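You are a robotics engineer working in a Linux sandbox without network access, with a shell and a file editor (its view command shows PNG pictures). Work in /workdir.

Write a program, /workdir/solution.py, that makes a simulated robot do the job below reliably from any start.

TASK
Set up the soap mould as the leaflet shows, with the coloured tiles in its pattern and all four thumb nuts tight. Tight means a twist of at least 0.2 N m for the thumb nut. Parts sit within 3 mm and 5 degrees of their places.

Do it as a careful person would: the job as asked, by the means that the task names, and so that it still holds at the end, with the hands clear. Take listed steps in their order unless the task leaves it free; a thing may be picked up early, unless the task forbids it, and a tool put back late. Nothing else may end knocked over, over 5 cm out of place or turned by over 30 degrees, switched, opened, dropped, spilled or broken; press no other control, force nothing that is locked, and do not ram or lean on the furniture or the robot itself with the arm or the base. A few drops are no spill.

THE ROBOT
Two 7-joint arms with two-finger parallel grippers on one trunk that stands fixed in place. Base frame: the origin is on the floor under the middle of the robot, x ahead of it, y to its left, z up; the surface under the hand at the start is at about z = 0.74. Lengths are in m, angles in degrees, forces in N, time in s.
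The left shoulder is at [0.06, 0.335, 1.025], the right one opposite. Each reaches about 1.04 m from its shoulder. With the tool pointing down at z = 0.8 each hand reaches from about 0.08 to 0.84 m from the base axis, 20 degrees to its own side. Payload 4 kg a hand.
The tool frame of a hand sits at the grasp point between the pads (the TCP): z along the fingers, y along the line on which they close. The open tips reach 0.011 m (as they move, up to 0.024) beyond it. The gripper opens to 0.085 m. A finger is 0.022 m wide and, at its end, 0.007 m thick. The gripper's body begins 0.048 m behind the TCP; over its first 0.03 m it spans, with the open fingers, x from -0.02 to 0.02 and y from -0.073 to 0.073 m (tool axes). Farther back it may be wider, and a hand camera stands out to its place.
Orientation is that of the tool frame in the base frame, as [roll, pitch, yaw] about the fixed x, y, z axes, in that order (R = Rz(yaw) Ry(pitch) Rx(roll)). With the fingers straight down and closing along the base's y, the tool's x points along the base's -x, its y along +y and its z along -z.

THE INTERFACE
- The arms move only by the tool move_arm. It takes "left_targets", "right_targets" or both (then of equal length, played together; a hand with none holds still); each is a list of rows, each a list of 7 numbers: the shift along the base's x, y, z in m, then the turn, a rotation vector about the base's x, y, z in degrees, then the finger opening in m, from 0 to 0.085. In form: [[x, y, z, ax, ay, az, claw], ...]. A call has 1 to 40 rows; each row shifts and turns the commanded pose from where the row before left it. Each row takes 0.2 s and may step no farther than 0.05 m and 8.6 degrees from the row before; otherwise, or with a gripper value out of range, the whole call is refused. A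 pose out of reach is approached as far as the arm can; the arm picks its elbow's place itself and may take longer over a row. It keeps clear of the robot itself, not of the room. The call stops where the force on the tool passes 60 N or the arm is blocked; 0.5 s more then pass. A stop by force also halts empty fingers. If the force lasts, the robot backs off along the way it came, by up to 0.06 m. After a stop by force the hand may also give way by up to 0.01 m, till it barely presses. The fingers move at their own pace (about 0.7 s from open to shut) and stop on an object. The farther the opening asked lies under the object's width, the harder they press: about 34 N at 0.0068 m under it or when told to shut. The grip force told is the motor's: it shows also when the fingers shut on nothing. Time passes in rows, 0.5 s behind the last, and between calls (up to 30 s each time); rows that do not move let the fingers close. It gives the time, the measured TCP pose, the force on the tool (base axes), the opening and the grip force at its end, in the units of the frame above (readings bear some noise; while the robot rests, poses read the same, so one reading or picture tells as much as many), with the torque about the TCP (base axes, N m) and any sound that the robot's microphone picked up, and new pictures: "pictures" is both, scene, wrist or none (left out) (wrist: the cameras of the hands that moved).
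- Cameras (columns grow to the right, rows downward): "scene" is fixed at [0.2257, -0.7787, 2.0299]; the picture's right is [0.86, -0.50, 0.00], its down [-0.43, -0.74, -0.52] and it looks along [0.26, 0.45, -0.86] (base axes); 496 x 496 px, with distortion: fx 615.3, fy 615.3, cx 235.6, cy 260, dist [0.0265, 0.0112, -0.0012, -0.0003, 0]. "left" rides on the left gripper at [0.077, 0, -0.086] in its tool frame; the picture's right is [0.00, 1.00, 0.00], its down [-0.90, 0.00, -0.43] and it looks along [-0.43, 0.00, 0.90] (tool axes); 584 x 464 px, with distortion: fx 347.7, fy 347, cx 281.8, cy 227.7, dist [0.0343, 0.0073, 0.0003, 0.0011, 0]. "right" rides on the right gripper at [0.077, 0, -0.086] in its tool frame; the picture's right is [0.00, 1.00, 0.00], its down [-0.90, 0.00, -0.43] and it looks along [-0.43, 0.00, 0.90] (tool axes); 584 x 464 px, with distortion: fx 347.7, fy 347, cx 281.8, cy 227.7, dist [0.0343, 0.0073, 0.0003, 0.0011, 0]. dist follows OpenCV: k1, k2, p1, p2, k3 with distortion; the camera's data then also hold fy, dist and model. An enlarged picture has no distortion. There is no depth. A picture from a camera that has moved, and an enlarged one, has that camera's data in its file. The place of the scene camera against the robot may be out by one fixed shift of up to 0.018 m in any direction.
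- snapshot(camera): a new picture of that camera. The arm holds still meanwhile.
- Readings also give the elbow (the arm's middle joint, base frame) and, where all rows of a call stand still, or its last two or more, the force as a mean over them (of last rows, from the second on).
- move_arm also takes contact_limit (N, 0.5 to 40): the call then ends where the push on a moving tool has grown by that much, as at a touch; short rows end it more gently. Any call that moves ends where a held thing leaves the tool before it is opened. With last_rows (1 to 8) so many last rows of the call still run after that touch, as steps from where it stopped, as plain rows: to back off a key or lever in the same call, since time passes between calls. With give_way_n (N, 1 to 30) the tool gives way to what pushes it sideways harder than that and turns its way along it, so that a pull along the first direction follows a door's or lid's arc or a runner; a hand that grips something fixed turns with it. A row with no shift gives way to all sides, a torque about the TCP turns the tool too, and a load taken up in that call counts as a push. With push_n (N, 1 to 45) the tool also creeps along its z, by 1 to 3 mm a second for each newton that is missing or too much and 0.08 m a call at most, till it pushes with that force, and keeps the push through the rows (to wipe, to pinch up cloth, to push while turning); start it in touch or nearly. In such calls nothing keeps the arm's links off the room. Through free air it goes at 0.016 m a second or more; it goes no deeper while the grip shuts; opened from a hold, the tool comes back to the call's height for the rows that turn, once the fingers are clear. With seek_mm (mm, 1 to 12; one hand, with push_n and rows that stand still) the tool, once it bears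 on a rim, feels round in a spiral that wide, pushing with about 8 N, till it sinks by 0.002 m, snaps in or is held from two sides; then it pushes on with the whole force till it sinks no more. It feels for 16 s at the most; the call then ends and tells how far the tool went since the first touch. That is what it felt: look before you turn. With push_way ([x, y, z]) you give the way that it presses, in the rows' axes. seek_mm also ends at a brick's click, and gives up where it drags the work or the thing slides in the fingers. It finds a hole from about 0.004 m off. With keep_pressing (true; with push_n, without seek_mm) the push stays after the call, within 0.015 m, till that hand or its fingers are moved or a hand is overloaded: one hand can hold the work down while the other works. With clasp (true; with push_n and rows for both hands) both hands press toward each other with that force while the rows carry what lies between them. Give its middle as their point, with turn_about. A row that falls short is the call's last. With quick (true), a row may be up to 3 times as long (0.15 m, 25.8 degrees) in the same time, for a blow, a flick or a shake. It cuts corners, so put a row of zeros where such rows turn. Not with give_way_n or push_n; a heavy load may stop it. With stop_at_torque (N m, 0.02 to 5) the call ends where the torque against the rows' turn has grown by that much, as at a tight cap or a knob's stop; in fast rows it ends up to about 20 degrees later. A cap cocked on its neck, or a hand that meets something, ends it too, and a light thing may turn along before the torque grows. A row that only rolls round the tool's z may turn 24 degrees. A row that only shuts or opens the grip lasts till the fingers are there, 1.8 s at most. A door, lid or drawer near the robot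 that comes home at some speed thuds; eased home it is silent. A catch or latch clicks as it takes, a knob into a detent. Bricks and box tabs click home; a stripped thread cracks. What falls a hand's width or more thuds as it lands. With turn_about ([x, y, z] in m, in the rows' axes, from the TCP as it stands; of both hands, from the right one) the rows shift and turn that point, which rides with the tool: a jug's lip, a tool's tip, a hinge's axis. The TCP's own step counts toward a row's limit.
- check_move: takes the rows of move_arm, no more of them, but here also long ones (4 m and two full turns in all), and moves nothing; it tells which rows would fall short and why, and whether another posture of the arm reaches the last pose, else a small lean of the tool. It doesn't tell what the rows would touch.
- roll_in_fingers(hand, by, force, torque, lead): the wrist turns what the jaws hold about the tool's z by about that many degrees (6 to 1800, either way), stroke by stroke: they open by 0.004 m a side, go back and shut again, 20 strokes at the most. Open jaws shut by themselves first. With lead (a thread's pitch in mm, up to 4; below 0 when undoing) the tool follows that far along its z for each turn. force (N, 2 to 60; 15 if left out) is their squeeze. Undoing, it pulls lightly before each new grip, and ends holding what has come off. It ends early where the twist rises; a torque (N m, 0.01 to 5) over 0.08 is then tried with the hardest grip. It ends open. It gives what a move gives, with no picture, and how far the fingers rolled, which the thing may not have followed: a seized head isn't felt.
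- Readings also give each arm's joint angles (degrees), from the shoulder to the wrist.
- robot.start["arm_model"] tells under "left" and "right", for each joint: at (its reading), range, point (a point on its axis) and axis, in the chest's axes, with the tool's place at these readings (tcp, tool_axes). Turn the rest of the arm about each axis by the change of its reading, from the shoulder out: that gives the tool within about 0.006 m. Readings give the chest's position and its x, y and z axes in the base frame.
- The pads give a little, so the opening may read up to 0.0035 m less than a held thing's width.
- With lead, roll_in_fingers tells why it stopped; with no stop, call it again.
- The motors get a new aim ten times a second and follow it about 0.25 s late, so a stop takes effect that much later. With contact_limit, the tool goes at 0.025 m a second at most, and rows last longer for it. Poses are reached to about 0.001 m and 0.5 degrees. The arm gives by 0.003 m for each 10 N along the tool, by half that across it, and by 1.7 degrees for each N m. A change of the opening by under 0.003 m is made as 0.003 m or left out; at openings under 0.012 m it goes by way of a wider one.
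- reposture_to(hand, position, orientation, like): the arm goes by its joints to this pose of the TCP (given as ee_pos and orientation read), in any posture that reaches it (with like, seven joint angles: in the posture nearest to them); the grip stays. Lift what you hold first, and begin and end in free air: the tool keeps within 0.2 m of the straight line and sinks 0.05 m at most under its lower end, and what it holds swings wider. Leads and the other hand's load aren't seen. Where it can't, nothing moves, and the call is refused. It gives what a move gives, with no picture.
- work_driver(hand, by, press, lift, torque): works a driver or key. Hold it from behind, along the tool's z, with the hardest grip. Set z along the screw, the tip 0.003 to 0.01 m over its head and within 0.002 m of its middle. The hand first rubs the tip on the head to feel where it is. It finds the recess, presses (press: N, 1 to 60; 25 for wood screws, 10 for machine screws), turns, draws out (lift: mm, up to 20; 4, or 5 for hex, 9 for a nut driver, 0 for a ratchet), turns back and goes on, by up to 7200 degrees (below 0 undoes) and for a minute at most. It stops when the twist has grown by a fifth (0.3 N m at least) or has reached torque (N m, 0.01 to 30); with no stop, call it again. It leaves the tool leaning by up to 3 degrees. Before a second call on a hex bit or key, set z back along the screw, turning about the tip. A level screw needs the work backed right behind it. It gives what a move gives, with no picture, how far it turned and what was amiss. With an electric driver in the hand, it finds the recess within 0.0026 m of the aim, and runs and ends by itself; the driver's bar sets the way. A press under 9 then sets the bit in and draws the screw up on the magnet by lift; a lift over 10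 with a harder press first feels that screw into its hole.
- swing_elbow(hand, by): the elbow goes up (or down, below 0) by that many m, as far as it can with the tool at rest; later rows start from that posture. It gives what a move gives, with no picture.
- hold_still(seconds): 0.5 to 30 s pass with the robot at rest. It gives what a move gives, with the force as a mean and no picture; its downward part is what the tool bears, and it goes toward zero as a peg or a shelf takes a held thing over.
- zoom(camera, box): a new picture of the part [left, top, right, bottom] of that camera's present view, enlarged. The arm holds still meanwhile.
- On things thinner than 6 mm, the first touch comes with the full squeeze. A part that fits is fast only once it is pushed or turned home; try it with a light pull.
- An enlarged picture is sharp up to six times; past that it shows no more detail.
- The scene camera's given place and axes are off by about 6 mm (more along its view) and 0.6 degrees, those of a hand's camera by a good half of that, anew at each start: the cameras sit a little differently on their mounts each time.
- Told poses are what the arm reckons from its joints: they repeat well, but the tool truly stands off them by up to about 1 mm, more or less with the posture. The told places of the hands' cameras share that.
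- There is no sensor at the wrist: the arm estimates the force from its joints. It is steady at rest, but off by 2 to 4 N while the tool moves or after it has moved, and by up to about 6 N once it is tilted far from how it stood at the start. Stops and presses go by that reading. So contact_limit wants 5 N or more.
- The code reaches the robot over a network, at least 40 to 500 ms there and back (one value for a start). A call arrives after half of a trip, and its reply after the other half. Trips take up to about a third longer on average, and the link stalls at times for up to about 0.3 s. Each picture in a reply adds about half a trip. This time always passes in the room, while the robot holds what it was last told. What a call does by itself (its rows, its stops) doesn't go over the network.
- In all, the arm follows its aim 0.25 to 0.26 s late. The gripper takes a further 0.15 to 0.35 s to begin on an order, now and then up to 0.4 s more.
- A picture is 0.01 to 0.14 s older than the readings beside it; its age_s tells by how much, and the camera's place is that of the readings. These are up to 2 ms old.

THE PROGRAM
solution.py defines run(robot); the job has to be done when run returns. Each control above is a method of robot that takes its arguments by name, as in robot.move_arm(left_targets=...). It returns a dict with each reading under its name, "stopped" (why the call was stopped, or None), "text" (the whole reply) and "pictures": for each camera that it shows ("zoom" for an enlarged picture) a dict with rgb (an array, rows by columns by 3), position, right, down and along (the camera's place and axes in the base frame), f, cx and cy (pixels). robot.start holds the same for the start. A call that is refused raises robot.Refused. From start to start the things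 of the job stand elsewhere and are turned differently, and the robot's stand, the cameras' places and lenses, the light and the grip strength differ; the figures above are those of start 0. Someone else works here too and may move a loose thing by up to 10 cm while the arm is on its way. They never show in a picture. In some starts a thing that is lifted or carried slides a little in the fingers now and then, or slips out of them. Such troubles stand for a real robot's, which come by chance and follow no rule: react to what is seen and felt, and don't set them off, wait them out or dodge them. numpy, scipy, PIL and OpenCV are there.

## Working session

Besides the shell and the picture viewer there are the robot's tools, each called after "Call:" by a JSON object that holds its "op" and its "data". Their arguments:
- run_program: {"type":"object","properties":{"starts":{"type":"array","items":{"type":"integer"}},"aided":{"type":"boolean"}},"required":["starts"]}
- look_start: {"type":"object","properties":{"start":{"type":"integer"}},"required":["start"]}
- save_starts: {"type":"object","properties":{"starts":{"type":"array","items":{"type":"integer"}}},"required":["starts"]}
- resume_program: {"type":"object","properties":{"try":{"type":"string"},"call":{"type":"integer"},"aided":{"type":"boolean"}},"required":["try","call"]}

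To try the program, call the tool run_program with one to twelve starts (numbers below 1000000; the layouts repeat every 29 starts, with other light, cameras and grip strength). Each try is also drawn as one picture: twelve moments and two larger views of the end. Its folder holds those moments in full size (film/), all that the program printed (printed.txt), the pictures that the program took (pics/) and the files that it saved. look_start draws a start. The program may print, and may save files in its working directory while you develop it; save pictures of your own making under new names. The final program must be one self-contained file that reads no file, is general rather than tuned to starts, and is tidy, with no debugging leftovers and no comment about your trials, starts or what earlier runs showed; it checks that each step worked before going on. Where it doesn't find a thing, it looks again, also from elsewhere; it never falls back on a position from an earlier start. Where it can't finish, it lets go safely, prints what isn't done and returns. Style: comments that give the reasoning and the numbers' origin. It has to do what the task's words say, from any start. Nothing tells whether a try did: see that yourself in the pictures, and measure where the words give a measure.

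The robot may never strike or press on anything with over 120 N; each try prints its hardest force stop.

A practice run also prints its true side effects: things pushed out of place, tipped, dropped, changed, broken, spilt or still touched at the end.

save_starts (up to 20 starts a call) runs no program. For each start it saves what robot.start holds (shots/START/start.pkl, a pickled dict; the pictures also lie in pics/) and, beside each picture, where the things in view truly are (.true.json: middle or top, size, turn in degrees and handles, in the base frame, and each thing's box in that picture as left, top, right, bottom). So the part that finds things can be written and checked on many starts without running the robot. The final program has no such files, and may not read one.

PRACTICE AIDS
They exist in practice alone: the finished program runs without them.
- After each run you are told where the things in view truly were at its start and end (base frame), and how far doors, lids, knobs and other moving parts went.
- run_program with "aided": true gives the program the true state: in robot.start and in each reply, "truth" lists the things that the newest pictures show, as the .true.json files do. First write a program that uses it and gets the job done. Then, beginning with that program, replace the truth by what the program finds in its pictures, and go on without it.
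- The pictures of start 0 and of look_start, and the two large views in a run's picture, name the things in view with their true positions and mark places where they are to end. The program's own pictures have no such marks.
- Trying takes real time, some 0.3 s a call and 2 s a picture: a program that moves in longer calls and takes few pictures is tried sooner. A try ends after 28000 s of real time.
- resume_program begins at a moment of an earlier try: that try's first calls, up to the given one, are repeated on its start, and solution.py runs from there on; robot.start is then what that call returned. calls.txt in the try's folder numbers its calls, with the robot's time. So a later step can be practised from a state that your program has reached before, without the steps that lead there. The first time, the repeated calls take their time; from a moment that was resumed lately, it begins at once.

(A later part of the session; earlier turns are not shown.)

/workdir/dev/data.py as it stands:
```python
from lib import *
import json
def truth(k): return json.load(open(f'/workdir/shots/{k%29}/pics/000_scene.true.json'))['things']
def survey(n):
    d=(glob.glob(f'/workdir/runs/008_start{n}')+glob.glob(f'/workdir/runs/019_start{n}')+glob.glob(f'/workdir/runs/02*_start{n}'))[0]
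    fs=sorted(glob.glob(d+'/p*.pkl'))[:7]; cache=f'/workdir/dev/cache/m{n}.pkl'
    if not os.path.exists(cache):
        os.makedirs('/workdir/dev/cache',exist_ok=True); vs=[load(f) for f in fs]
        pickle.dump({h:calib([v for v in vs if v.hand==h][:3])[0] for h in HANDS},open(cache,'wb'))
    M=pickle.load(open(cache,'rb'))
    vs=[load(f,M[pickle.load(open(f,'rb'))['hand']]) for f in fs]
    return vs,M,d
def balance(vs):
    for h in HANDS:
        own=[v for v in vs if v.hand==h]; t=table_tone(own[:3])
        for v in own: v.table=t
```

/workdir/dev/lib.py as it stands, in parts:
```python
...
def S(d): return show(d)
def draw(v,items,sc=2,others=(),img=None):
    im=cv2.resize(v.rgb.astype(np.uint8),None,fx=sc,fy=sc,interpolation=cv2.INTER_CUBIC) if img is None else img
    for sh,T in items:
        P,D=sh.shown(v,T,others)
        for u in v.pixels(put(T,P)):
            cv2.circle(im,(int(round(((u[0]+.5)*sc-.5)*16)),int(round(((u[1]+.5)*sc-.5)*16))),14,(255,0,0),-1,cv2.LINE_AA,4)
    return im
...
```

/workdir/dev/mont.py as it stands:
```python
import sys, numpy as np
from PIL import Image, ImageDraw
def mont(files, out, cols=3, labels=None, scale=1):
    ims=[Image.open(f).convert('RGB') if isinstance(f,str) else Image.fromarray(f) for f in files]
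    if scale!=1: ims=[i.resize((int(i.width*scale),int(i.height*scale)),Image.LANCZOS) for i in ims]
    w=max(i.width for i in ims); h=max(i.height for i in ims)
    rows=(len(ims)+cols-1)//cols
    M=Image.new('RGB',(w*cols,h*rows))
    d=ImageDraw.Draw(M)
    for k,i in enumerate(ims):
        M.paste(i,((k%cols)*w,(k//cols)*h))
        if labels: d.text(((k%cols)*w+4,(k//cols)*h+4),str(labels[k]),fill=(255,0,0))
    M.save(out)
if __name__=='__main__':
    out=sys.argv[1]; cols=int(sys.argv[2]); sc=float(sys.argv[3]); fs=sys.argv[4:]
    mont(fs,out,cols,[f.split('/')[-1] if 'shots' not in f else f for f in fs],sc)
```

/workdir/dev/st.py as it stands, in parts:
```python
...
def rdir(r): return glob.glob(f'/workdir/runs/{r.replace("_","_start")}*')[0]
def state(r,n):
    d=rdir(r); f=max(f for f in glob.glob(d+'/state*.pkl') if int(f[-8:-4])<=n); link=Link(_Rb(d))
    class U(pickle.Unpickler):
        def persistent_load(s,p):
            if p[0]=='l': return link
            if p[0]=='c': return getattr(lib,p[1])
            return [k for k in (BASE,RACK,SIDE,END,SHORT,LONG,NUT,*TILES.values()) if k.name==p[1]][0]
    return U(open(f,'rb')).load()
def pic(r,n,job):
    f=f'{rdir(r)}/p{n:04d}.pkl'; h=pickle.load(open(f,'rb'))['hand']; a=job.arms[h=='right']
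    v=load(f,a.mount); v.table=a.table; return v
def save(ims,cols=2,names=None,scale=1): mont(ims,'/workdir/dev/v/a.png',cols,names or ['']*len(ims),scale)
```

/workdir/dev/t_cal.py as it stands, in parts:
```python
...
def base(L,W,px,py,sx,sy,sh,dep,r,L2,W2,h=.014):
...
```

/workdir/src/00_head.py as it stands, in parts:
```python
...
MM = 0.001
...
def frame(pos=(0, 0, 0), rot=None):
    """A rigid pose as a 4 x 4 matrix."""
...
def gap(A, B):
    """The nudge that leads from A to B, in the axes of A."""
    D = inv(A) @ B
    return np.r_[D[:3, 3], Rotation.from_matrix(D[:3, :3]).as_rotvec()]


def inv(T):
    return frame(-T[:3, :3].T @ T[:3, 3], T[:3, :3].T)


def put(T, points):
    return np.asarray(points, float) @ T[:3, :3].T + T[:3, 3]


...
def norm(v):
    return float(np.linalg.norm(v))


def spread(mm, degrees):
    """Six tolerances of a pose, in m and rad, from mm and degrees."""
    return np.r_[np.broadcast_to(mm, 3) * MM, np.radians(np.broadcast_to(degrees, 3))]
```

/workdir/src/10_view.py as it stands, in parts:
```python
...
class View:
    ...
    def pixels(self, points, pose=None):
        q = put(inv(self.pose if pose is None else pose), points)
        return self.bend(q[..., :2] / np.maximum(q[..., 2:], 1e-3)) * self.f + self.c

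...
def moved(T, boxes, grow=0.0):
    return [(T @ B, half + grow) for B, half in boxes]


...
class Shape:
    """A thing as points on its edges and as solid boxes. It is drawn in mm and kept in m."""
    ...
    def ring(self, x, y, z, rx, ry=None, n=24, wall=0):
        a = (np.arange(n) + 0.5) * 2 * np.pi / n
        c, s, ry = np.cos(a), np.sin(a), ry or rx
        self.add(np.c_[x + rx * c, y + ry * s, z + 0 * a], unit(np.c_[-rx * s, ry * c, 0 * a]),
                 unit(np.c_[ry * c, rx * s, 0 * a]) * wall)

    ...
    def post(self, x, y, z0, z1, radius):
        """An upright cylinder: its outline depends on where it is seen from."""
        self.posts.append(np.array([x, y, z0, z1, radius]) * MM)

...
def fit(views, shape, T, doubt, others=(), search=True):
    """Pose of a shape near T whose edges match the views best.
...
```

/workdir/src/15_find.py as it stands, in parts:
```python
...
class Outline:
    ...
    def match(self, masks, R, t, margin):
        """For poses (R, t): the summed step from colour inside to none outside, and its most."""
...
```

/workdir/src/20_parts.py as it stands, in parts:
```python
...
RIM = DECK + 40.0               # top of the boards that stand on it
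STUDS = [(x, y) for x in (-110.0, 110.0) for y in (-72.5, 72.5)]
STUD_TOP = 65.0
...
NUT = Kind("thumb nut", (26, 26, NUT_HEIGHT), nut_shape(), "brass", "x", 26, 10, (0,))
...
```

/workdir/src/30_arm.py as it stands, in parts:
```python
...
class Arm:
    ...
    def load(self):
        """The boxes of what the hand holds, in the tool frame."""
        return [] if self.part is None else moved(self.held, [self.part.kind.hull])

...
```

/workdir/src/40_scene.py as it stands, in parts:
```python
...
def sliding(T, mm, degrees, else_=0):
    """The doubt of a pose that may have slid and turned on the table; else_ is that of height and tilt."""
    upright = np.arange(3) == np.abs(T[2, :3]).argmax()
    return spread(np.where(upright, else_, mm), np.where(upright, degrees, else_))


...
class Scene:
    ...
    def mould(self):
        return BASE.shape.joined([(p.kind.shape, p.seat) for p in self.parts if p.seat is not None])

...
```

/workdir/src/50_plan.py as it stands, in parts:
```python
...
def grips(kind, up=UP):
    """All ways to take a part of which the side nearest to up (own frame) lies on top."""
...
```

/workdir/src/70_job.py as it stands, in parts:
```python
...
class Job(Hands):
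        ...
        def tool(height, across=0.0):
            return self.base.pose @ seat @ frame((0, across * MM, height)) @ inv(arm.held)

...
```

```bash
cd /workdir; ls runs | tr '\n' ' '; grep -h "^   #" runs/01[78]*/calls.log | cut -c1-200 | tail -22; dev/lg 021_73 420 427 220;  dev/lg 021_73 437 441 220; grep -h seek_mm runs/021_start{53,54,55,73}/calls.log | sed -e 's/.*stopped in row 1//' | cut -c1-330 | head -4;  grep -h seek_mm runs/021_start{53,54,55,73}/calls.log | sed -e 's/.*stopped in row 1//; s/{.*//' | cut -c14-100 | sort | uniq -c
```

```text
003_start0 004_start0 005_start0 006_start0 007_start0 008_start29 008_start30 008_start31 008_start32 008_start33 008_start34 008_start35 008_start36 008_start37 008_start38 008_start39 008_start40 009_start61 009_start65 009_start72 010_start0 011_start0 012_start0 013_start0 014_start0 015_start0 016_start0 017_start0 018_start0 019_start41 019_start42 019_start43 019_start44 019_start45 019_start46 019_start47 019_start48 019_start49 019_start50 019_start51 019_start52 020_start29 020_start35 020_start44 020_start49 021_start53 021_start54 021_start55 021_start58 021_start71 021_start73    # 0.0257 33.9
   # undo [(5.5, -0.06), (6.2, -0.13), (7.2, -0.08), (8.1, 0.03), (9.0, 0.07), (10.2, 0.07), (14.9, -0.0), (20.2, 0.06), (25.3, 0.11), (30.2, -0.0), (35.5, -0.11), (40.1, -0.09), (45.3, -0.08), (50.2,
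   # redo [(76.3, -0.09), (72.3, -0.09), (68.4, -0.12), (64.5, -0.12), (60.5, -0.02), (56.5, -0.08), (52.6, -0.09), (48.6, -0.09), (44.5, 0.02), (40.6, -0.1), (36.4, -0.02), (32.5, -0.08), (28.5, -0.1
   # real time 226.47
   # free (0.08, False, 39.7, -0.16) (0.08, True, -7.5, -0.08)
   # free (0.12, False, 40.3, -0.01) (0.12, False, -40.1, -0.02)
   # free (0.16, False, 40.1, 0.03) (0.16, False, -40.1, -0.03)
   # tighten (0.3, True, 1.6, -0.06)
   # tighten (0.4, False, 35.7, -0.24)
   # tighten (0.5, False, 35.8, -0.36)
   # tighten (0.6, False, 35.5, -0.26)
   # tighten (0.75, False, 35.5, -0.28)
   # undo (0.2, True, -5.3, -0.16)
   # undo (0.3, True, -8.6, -0.07)
   # undo (0.4, True, -15.2, -0.26)
   # undo (0.5, False, -24.1, 0.15)
   # tighten (0.2, True, 0.7, 0.13)
   # tighten (0.3, True, 26.2, -0.05)
   # tighten (0.4, False, 41.8, -0.23)
   # tighten (0.5, True, 6.7, -0.12)
   # tighten (0.6, False, 42.0, -0.14)
   # real time 159.38
420 t=1090.5 {right: 12} -> [0.3967, -0.4443, 0.8584] [-180.0, 0.0, -19.1] F[1.5, -0.2, -1.3] w0.0401 g0.1 
421 t=1090.5 snapshot {camera: right} -> [0.3967, -0.4443, 0.8584] [-180.0, 0.0, -19.1] F[1.5, -0.2, -1.3] w0.0401 g0.1 
   # sight [-0.77, -0.14, 0.0, 0.0, 0.0, 0.0] [0.92]
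422 t=1092.2 {right: 2} -> [0.3986, -0.4435, 0.8034] [-180.0, 0.1, -19.1] F[1.1, 0.5, 0.7] w0.0401 g0.1  
423 t=1094.5 {right: 1, contact_limit: 10} -> [0.3976, -0.4438, 0.7694] [-180.0, 0.1, -19.1] F[0.3, -0.2, -0.7] w0.0401 g0.1  
424 t=1096.0 {right: 1} -> [0.3975, -0.4439, 0.7696] [-180.0, 0.0, -19.1] F[0.1, -0.1, -0.4] w0.0255 g39.6 
   # grip 0.0255 [-0.54, -0.14, -0.69, 0.0, 0.0, 0.01]
425 t=1097.4 {right: 3} -> [0.3981, -0.4444, 0.7899] [-180.0, 0.0, -19.1] F[1.5, 0.0, -3.3] w0.0255 g39.6  
426 t=1100.0 {right: 19} -> [0.5403, -0.3248, 0.8892] [179.6, 0.3, -8.1] F[0.2, -0.8, -0.8] w0.0 g31.8 stopped in row 9 (right hand): the held thing left the tool
   # TROUBLE the thumb nut slipped out of the right hand
427 t=1104.5 {right: 18} -> [0.5833, -0.3722, 1.0083] [167.4, -7.8, -119.0] F[-0.7, 1.1, -2.0] w0.0853 g0.0 
437 t=1125.9 {right: 2} -> [0.5052, -0.3693, 0.8035] [-179.9, -0.1, -3.8] F[0.6, 0.5, 1.4] w0.0405 g0.2  
438 t=1128.2 {right: 1, contact_limit: 10} -> [0.5054, -0.3689, 0.7689] [-179.9, -0.1, -3.8] F[0.8, 1.1, 0.0] w0.0405 g0.1  
439 t=1129.9 {right: 1} -> [0.5055, -0.369, 0.7693] [-179.9, -0.1, -3.8] F[0.8, 1.1, 0.2] w0.0255 g40.4 
   # grip 0.0255 [0.04, 0.18, -0.39, 0.1, 0.1, -0.14]
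440 t=1131.3 {right: 3} -> [0.5057, -0.3684, 0.7897] [-179.9, -0.2, -3.8] F[1.0, 0.3, -3.2] w0.0255 g39.6  
441 t=1132.9 {right: 15} -> [0.5134, -0.3608, 0.8895] [179.9, -0.2, -2.8] F[0.3, 0.9, -1.9] w0.0 g29.3 stopped in row 4 (right hand): the held thing left the tool
   # TROUBLE the thumb nut slipped out of the right hand
 (left hand)': 'it sank and bears again, or is held from two sides; the commanded pose is now the measured one'}
 (left hand)': 'it sank and bears again, or is held from two sides; the commanded pose is now the measured one'}
 (right hand)': 'it sank and bears again, or is held from two sides; the commanded pose is now the measured one'}
 (right hand)': 'it sank and bears again, or is held from two sides; the commanded pose is now the measured one'}
     10 ': 'it sank and bears again, or is held from two sides; the commanded pose is now the m
      8 : 'it sank and bears again, or is held from two sides; the commanded pose is now the me
      2 ove_arm 
```

View /workdir/dev/v/a.png

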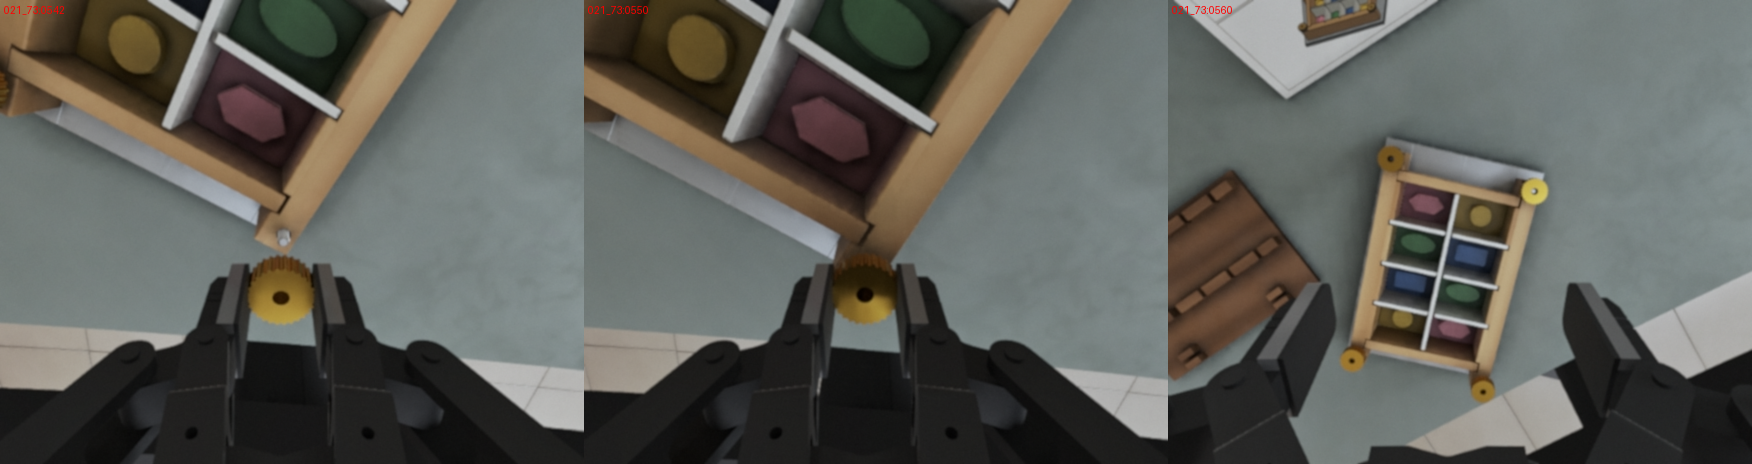

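```bash
cd /workdir
for d in runs/0{19,20,21}_*; do grep -o " g[0-9.]* " $d/calls.log | tr -d g | sort -n | awk '$1>15{a[n++]=$1} END{printf "%s ", a[int(n/2)]}'; done; echo
python - <<'E'
import json,glob
for f in glob.glob('/workdir/shots/0/pics/*.true.json')[:3]:
    d=json.load(open(f)); 
    t=d if isinstance(d,list) else d.get('things',d)
    for x in t:
        if 'nut' in str(x): print(x); break
E
cat dev/main4.py | head -12
```

```text
40.7 41.7 33.6 43.6 27.7 38.6 38.6 27.6 35.6 38.7 41.7 26.6 30.8 25.7 43.8 35.7 43.7 29.7 22.7 30.7 24.7 39.7 

def S(d): return np.round(np.asarray(d)*[1e3,1e3,1e3,57.3,57.3,57.3],2)
def from_truth(b,robot):
    tr=robot.start['truth']; parts=[]
    shorts=[t for t in tr if 'short' in t['name']]
    for t in tr:
        n=t['name']; c=t['centre']; z=t['foot_top_z'][0]
        if 'base' in n: b.base=Part(BASE,flat(c[0],c[1],z,t['yaw']))
        if 'tile' in n: parts.append(Part(TILES['pink'],flat(c[0],c[1],z,t['yaw']+90)))
        if 'side' in n: parts.append(Part(SIDE,flat(c[0],c[1],z,t['yaw'])))
        if 'end' in n:
            parts.append(Part(END,flat(c[0],c[1],z,t['yaw']+90))); parts[-1].skip=t['tilt']>2
```

```bash
cd /workdir; python - <<'E'
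import json,glob,collections
c=collections.Counter(); ex=None
for f in glob.glob('/workdir/shots/*/pics/*.true.json'):
    d=json.load(open(f))
    t=d if isinstance(d,list) else [v for v in d.values() if isinstance(v,list)][0]
    for x in t:
        c[x['name']]+=1
        if 'nut' in x['name']: ex=x
print(c,ex)
E
sed -n 1,12p dev/gt.py
```

```text
Counter({'mould tile': 696, 'short divider': 261, 'grooved side': 174, 'end board': 174, 'soap mould base': 87}) None
from data import *
def gt(n):
    tr=truth(n); parts=[]; shorts=[t for t in tr if 'short' in t['name']]
    for t in tr:
        nm=t['name']; c=t['centre']; z=t['foot_top_z'][0]
        if 'base' in nm: parts.append(Part(BASE,flat(c[0],c[1],z,t['yaw'])))
        if 'tile' in nm: parts.append(Part(TILES['pink'],flat(c[0],c[1],z,t['yaw']+90)))
        if 'side' in nm: parts.append(Part(SIDE,flat(c[0],c[1],z,t['yaw'])))
        if 'end' in nm:
            T=flat(*c,t['yaw']+90)
            if t['tilt']>80: T=T@frame(rot=turn('x',90))
            parts.append(Part(END,T@frame((0,0,-.02)))); parts[-1].tilt=t['tilt']
```

```bash
cd /workdir/dev; cat st.py lib.py | head -70
```

```text
import lib
from lib import *
class _Rb:
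    def __init__(s,d): s.start=pickle.load(open(d+'/start.pkl','rb'))
def rdir(r): return glob.glob(f'/workdir/runs/{r.replace("_","_start")}*')[0]
def state(r,n):
    d=rdir(r); f=max(f for f in glob.glob(d+'/state*.pkl') if int(f[-8:-4])<=n); link=Link(_Rb(d))
    class U(pickle.Unpickler):
        def persistent_load(s,p):
            if p[0]=='l': return link
            if p[0]=='c': return getattr(lib,p[1])
            return [k for k in (BASE,RACK,SIDE,END,SHORT,LONG,NUT,*TILES.values()) if k.name==p[1]][0]
    return U(open(f,'rb')).load()
def pic(r,n,job):
    f=f'{rdir(r)}/p{n:04d}.pkl'; h=pickle.load(open(f,'rb'))['hand']; a=job.arms[h=='right']
    v=load(f,a.mount); v.table=a.table; return v
def save(ims,cols=2,names=None,scale=1): mont(ims,'/workdir/dev/v/a.png',cols,names or ['']*len(ims),scale)
import glob,pickle,sys,os
for _f in sorted(glob.glob('/workdir/src/[0-8]*.py')): exec(compile(open(_f).read(),_f,'exec'))
sys.path.insert(0,'/workdir/dev')
from mont import mont
def load(f,mount=LENS):
    p=pickle.load(open(f,'rb'))
    if 'png' in p: p['rgb']=cv2.imdecode(p['png'],1)
    r=p['r']; h=p['hand']; w=r[h+'_grip_width']; tool=frame(r[h+'_ee_pos'],Rotation.from_euler('xyz',r[h+'_orientation'],degrees=True).as_matrix())
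    v=View(p,tool@mount,moved(tool,hand_boxes(w)[:8],.5*MM)); v.r=r; v.hand=h; v.opening=w; v.tool=tool
    v.told=frame(p['position'],np.c_[p['right'],p['down'],p['along']])
    return v
def note(*a): pass
def S(d): return show(d)
def draw(v,items,sc=2,others=(),img=None):
    im=cv2.resize(v.rgb.astype(np.uint8),None,fx=sc,fy=sc,interpolation=cv2.INTER_CUBIC) if img is None else img
    for sh,T in items:
        P,D=sh.shown(v,T,others)
        for u in v.pixels(put(T,P)):
            cv2.circle(im,(int(round(((u[0]+.5)*sc-.5)*16)),int(round(((u[1]+.5)*sc-.5)*16))),14,(255,0,0),-1,cv2.LINE_AA,4)
    return im
def bundle(obs,make,x0,sig,iters=(4,3,2,1.5,1,1),verbose=True,names=None):
    """obs: list of views; make(x)-> list per view of (shape,T,camera pose). shape point count must be constant in x"""
    x=np.array(x0,float); sig=np.array(sig,float)
    for win in iters:
        cur=make(x); data=[]
        for v,(sh,T,cam) in zip(obs,cur):
            v.pose=cam; pr=Probe(v,sh,T,(),10)
            idx=[np.argmin(np.abs(sh.points-p).sum(1)) for p in pr.P]
            ok=np.array([np.abs(sh.points[i]-p).sum()<1e-9 for i,p in zip(idx,pr.P)])
            pl,w=pr.peaks(np.zeros(len(pr.P)),win); data.append((pr,np.array(idx),pl,w*ok))
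        def res(y,raw=False):
            out=[]
            for v,(sh,T,cam),(pr,idx,pl,w) in zip(obs,make(y*sig+x0),data):
                e=((v.pixels(put(T,sh.points[idx]),cam)-pr.at)*pr.normal).sum(1)-pl
                out.append(e*np.sqrt(w) if not raw else e[w>0.3])
            return out if raw else np.concatenate(out+[y*0.5])
        s=least_squares(res,(x-x0)/sig,loss='cauchy',f_scale=win*0.6,diff_step=None,max_nfev=8)
        x=s.x*sig+x0
    if verbose: print('med|res|',[round(float(np.median(np.abs(e))),2) for e in res(s.x,True)])
    for v,(sh,T,cam) in zip(obs,make(x)): v.pose=cam
    return x

np.set_printoptions(suppress=True,linewidth=200)
def show(d): return (np.asarray(d)*[1e3,1e3,1e3,57.3,57.3,57.3]).round(2)
def calib(vs):
    class A: pass
    a=A(); a.mount=LENS; a.opening=vs[0].opening; Arm.calibrate(a,vs); return a.mount,0
```

```bash
cd /workdir/dev; cat > t_nut.py <<'E'
from st import *
import re
def stud_shape():
    s=Shape(3); s.ring(0,0,STUD_TOP,2,n=16); s.post(0,0,RIM+1,STUD_TOP-2,2.9); return s
ims=[]
for r in ('021_53','021_54','021_55','021_73'):
    L=open(rdir(r)+'/calls.log').read().split('\n'); last=None
    for i,l in enumerate(L):
        if re.match(r'\d+ t=\S+ snapshot',l): last=int(l.split()[0])
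        if 'seek_mm' in l:
            job=state(r,last); v=pic(r,last,job); end=np.array(eval(l.split('->')[1].split(']')[0]+']'))
            rot=Rotation.from_euler('xyz',eval(l.split('->')[1].split(']')[1]+']'),degrees=True).as_matrix(); E=frame(end,rot)
            g=[g for g in grips(NUT) if g.proper and not g.lean][0]
            T0=v.tool@inv(g.tool)
            Tf,sf,_=fit([v],NUT.shape,T0,spread((4,4,9),0)); Th,sh,_=fit([v],NUT.shape,T0,spread((4,4,0.5),0))
            B=job.base.pose
            hid=moved(Tf,[NUT.hull],2*MM)
            for d in (8,3): B,sb,_=fit([v],job.mould(),B,spread((d,d,1),(0,0,d/3)),hid)
            k=np.argmin([norm((put(B,np.array([x,y,0])*MM)-end)[:2]) for x,y in STUDS]); S0=B@frame(np.array([*STUDS[k],0])*MM)
            S1,ss,n=fit([v],stud_shape(),S0,spread((2.5,2.5,0),0),hid)
            def err(T,Sx): return (E[:3,:3].T@((E@inv(v.tool)@T)[:3,3]-Sx[:3,3]))[:2]*1e3
            print(r,last,'free',S(gap(v.tool@inv(g.tool),Tf))[:3],'held',S(gap(T0,Th))[:3],round(sh,2),'stud',S(gap(S0,S1))[:2],round(ss,2),n,'| err f/b',err(Tf,S0).round(1),'h/b',err(Th,S0).round(1),'h/s',err(Th,S1).round(1))
            u=v.pixels(put(S1,[0,0,.062])).astype(int); im=draw(v,[(stud_shape(),S1)],5); ims.append(im[(u[1]-20)*5:(u[1]+25)*5,(u[0]-22)*5:(u[0]+22)*5])
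save(ims,7)
E
python t_nut.py
```

```text
021_53 474 free [ 0.04 -0.79 -2.02] held [ 0.    0.36 -0.18] 0.97 stud [0.06 0.07] 1.0 5 | err f/b [ 0.5 -0.6] h/b [ 1.7 -0.6] h/s [ 1.7 -0.7]
021_53 520 free [-0.11 -0.47  0.08] held [-0.12 -0.52  0.  ] 0.99 stud [-0.81 -0.19] 1.0 14 | err f/b [ 2.4 -0.4] h/b [ 2.3 -0.4] h/s [1.7 0.1]
021_53 560 free [-0.13 -1.89 -3.72] held [-0.12  0.23 -0.08] 0.76 stud [-0.63  0.69] 0.88 16 | err f/b [-2.4  1.4] h/b [-0.3  1.5] h/s [-0.5  0.5]
021_53 648 free [ 0.   -2.39 -2.97] held [ 0.   -0.64 -0.14] 0.95 stud [-0.3   0.35] 0.88 17 | err f/b [-0.6  0.2] h/b [1.1 0.2] h/s [ 1.  -0.3]
021_54 359 free [ 0.04 -0.36  0.31] held [ 0.07 -0.58  0.03] 0.97 stud [0.13 0.1 ] 0.75 24 | err f/b [-30.6 -14.4] h/b [-30.8 -14.4] h/s [-30.8 -14.2]
021_54 390 free [-0.02 -0.91 -1.47] held [-0.04  0.03 -0.17] 0.98 stud [0.19 0.41] 1.0 16 | err f/b [-2.9 -0.8] h/b [-2.  -0.8] h/s [-1.7 -0.5]
021_54 433 free [-0.12  0.19 -0.79] held [-0.11  0.72 -0.1 ] 1.0 stud [0.09 0.47] 0.93 15 | err f/b [0.3 0.8] h/b [0.8 0.8] h/s [1.3 0.6]
021_54 475 free [-0.01 -0.86 -1.2 ] held [-0.12  0.01 -0.08] 0.97 stud [-0.51 -0.89] 1.0 20 | err f/b [-1.5  0.9] h/b [-0.6  0.8] h/s [-1.7  0.8]
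021_55 371 free [-0.03 -0.   -0.32] held [-0.04  0.19 -0.02] 0.97 stud [-0.55  0.77] 0.93 14 | err f/b [0.9 1.1] h/b [1.1 1.1] h/s [1.4 0.2]
021_55 379 free [-0.03 -3.21  2.11] held [ 0.09 -4.74  0.1 ] 0.94 stud [-0.6  -0.57] 1.0 24 | err f/b [ 2.3 -0. ] h/b [0.8 0.1] h/s [ 0.  -0.2]
021_55 397 free [-0.04  0.42 -0.29] held [-0.03  0.62 -0.01] 0.99 stud [-0.24  0.37] 1.0 10 | err f/b [1.5 0.4] h/b [1.7 0.4] h/s [1.9 0. ]
021_55 405 free [-0.05 -0.97  2.6 ] held [ 0.05 -2.81  0.13] 0.91 stud [-0.55  0.26] 1.0 24 | err f/b [0.8 1.9] h/b [-1.  2.] h/s [-1.1  1.4]
021_55 426 free [-0.02 -0.21 -0.83] held [-0.    0.33 -0.06] 0.95 stud [-0.08 -0.58] 0.86 14 | err f/b [ 2.1 -1.3] h/b [ 2.7 -1.3] h/s [ 2.3 -0.8]
021_55 460 free [-0.07 -0.63 -0.91] held [-0.08 -0.07 -0.09] 0.95 stud [-0.43  0.5 ] 1.0 10 | err f/b [ 1.6 -0.3] h/b [ 2.1 -0.3] h/s [ 2. -1.]
021_55 490 free [-0.16  0.15 -1.61] held [-0.17  1.2  -0.18] 0.98 stud [-0.62 -0.44] 1.0 22 | err f/b [0.5 0.1] h/b [1.5 0.1] h/s [0.9 0.6]
021_55 520 free [-0.02 -0.8  -0.53] held [-0.02 -0.47 -0.05] 0.98 stud [0.14 0.16] 0.85 13 | err f/b [1.7 0.1] h/b [2.1 0.1] h/s [2.3 0.2]
021_73 397 free [-0.16 -0.03 -1.23] held [-0.11  0.75 -0.08] 0.95 stud [-0.48  0.47] 0.94 16 | err f/b [-1.   0.5] h/b [-0.2  0.5] h/s [-0.7  0. ]
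021_73 457 free [ 0.05 -0.6   0.09] held [ 0.03 -0.64  0.02] 0.92 stud [-0.3   0.03] 0.92 12 | err f/b [0.8 0.2] h/b [0.8 0.2] h/s [ 0.7 -0.1]
021_73 496 free [-0.2  -0.58 -1.63] held [-0.17  0.45 -0.13] 0.97 stud [-1.15  0.66] 0.92 12 | err f/b [1.3 0.6] h/b [2.3 0.7] h/s [ 1.6 -0.5]
021_73 542 free [-0.04 -1.94 -2.25] held [-0.16 -0.53 -0.12] 0.98 stud [-1.21  0.22] 1.0 12 | err f/b [0.1 0.7] h/b [1.5 0.5] h/s [ 0.5 -0.3]
```

View /workdir/dev/v/a.png

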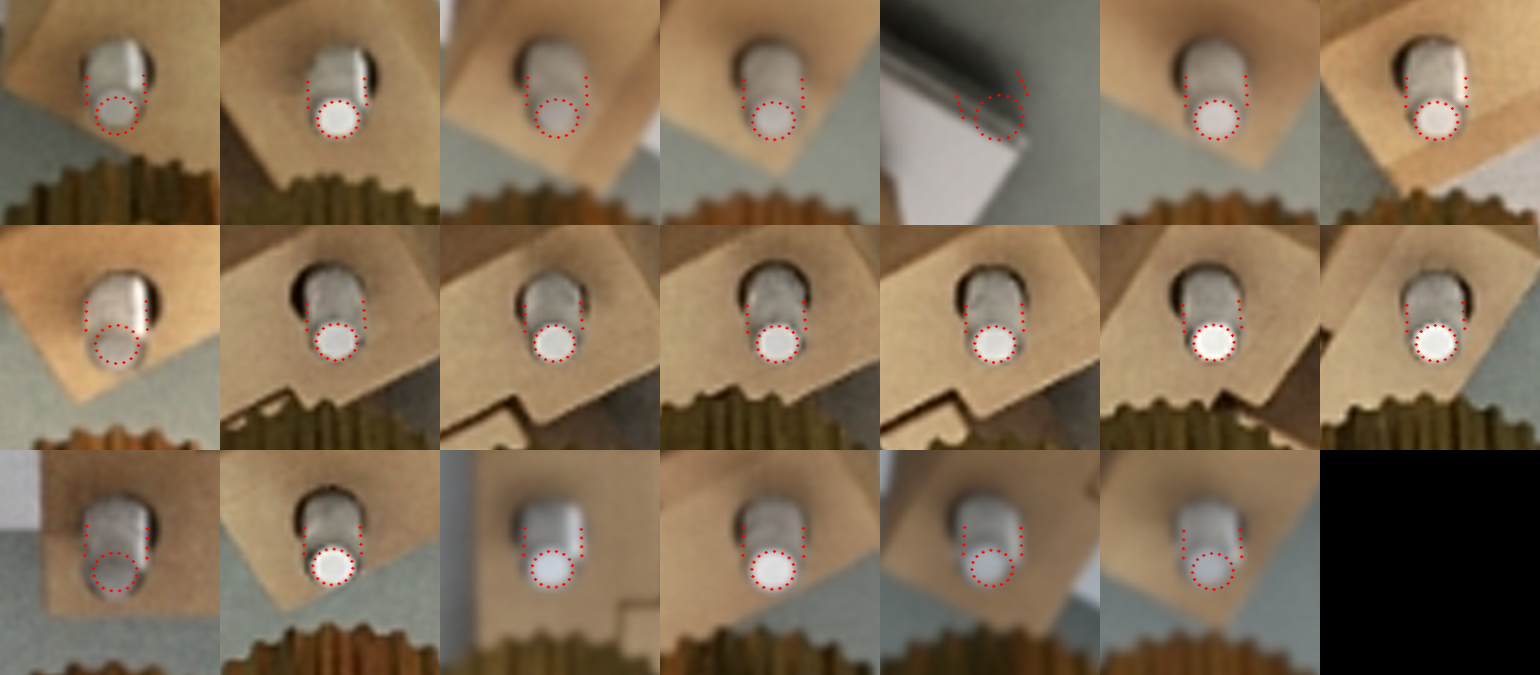

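```bash
cd /workdir/dev; for s in 53 58 71; do awk '/^[0-9]/{n=$1} /# sight/{l=$0} /TROUBLE the thumb nut is no/{print n,l}' ../runs/021_start$s/calls.log | head -3; done; cat > t_nut2.py <<'E'
from st import *
import re
ims=[]
for r in ('021_53','021_58','021_71','021_73'):
    L=open(rdir(r)+'/calls.log').read().split('\n'); last=None; c=0
    for i,l in enumerate(L):
        if re.match(r'\d+ t=\S+ snapshot',l): last=int(l.split()[0])
        if 'TROUBLE the thumb nut is no' in l and c<2:
            c+=1; job=state(r,last); v=pic(r,last,job)
            p=min((p for p in job.parts if p.kind is NUT),key=lambda p:norm((p.middle-v.tool[:3,3])[:2]))
            T,s,n=fit([v],NUT.shape,p.pose,sliding(p.pose,8,0)); print(r,last,s,n)
            u=v.pixels(p.middle).astype(int)
            for it in ([],[(NUT.shape,T)]):
                im=draw(v,it,3); ims.append(im[(u[1]-40)*3:(u[1]+40)*3,(u[0]-40)*3:(u[0]+40)*3])
save(ims,6)
E
python t_nut2.py
```

```text
544    # sight [-1.29, -1.8, 0.0, 0.0, 0.0, 0.0] [0.58]
586    # sight [-1.7, 0.61, 0.0, 0.0, 0.0, 0.0] [0.62]
596    # sight [-0.64, 0.03, 0.0, 0.0, 0.0, 0.0] [0.7]
447    # sight [-0.3, 1.72, 0.0, 0.0, 0.0, 0.0] [0.67]
456    # sight [0.94, -0.86, 0.0, 0.0, 0.0, 0.0] [0.6]
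466    # sight [-0.34, 0.06, 0.0, 0.0, 0.0, 0.0] [0.6]
404    # sight [-1.65, -0.6, 0.0, 0.0, 0.0, 0.0] [0.63]
413    # sight [0.6, -0.01, 0.0, 0.0, 0.0, 0.0] [0.61]
422    # sight [-0.79, -0.22, 0.0, 0.0, 0.0, 0.0] [0.63]
021_53 544 0.5753424657534246 73
021_53 586 0.6027397260273972 73
021_58 447 0.6666666666666666 75
021_58 456 0.72 75
021_71 404 0.618421052631579 76
021_71 413 0.684931506849315 73
021_73 378 0.6447368421052632 76
```

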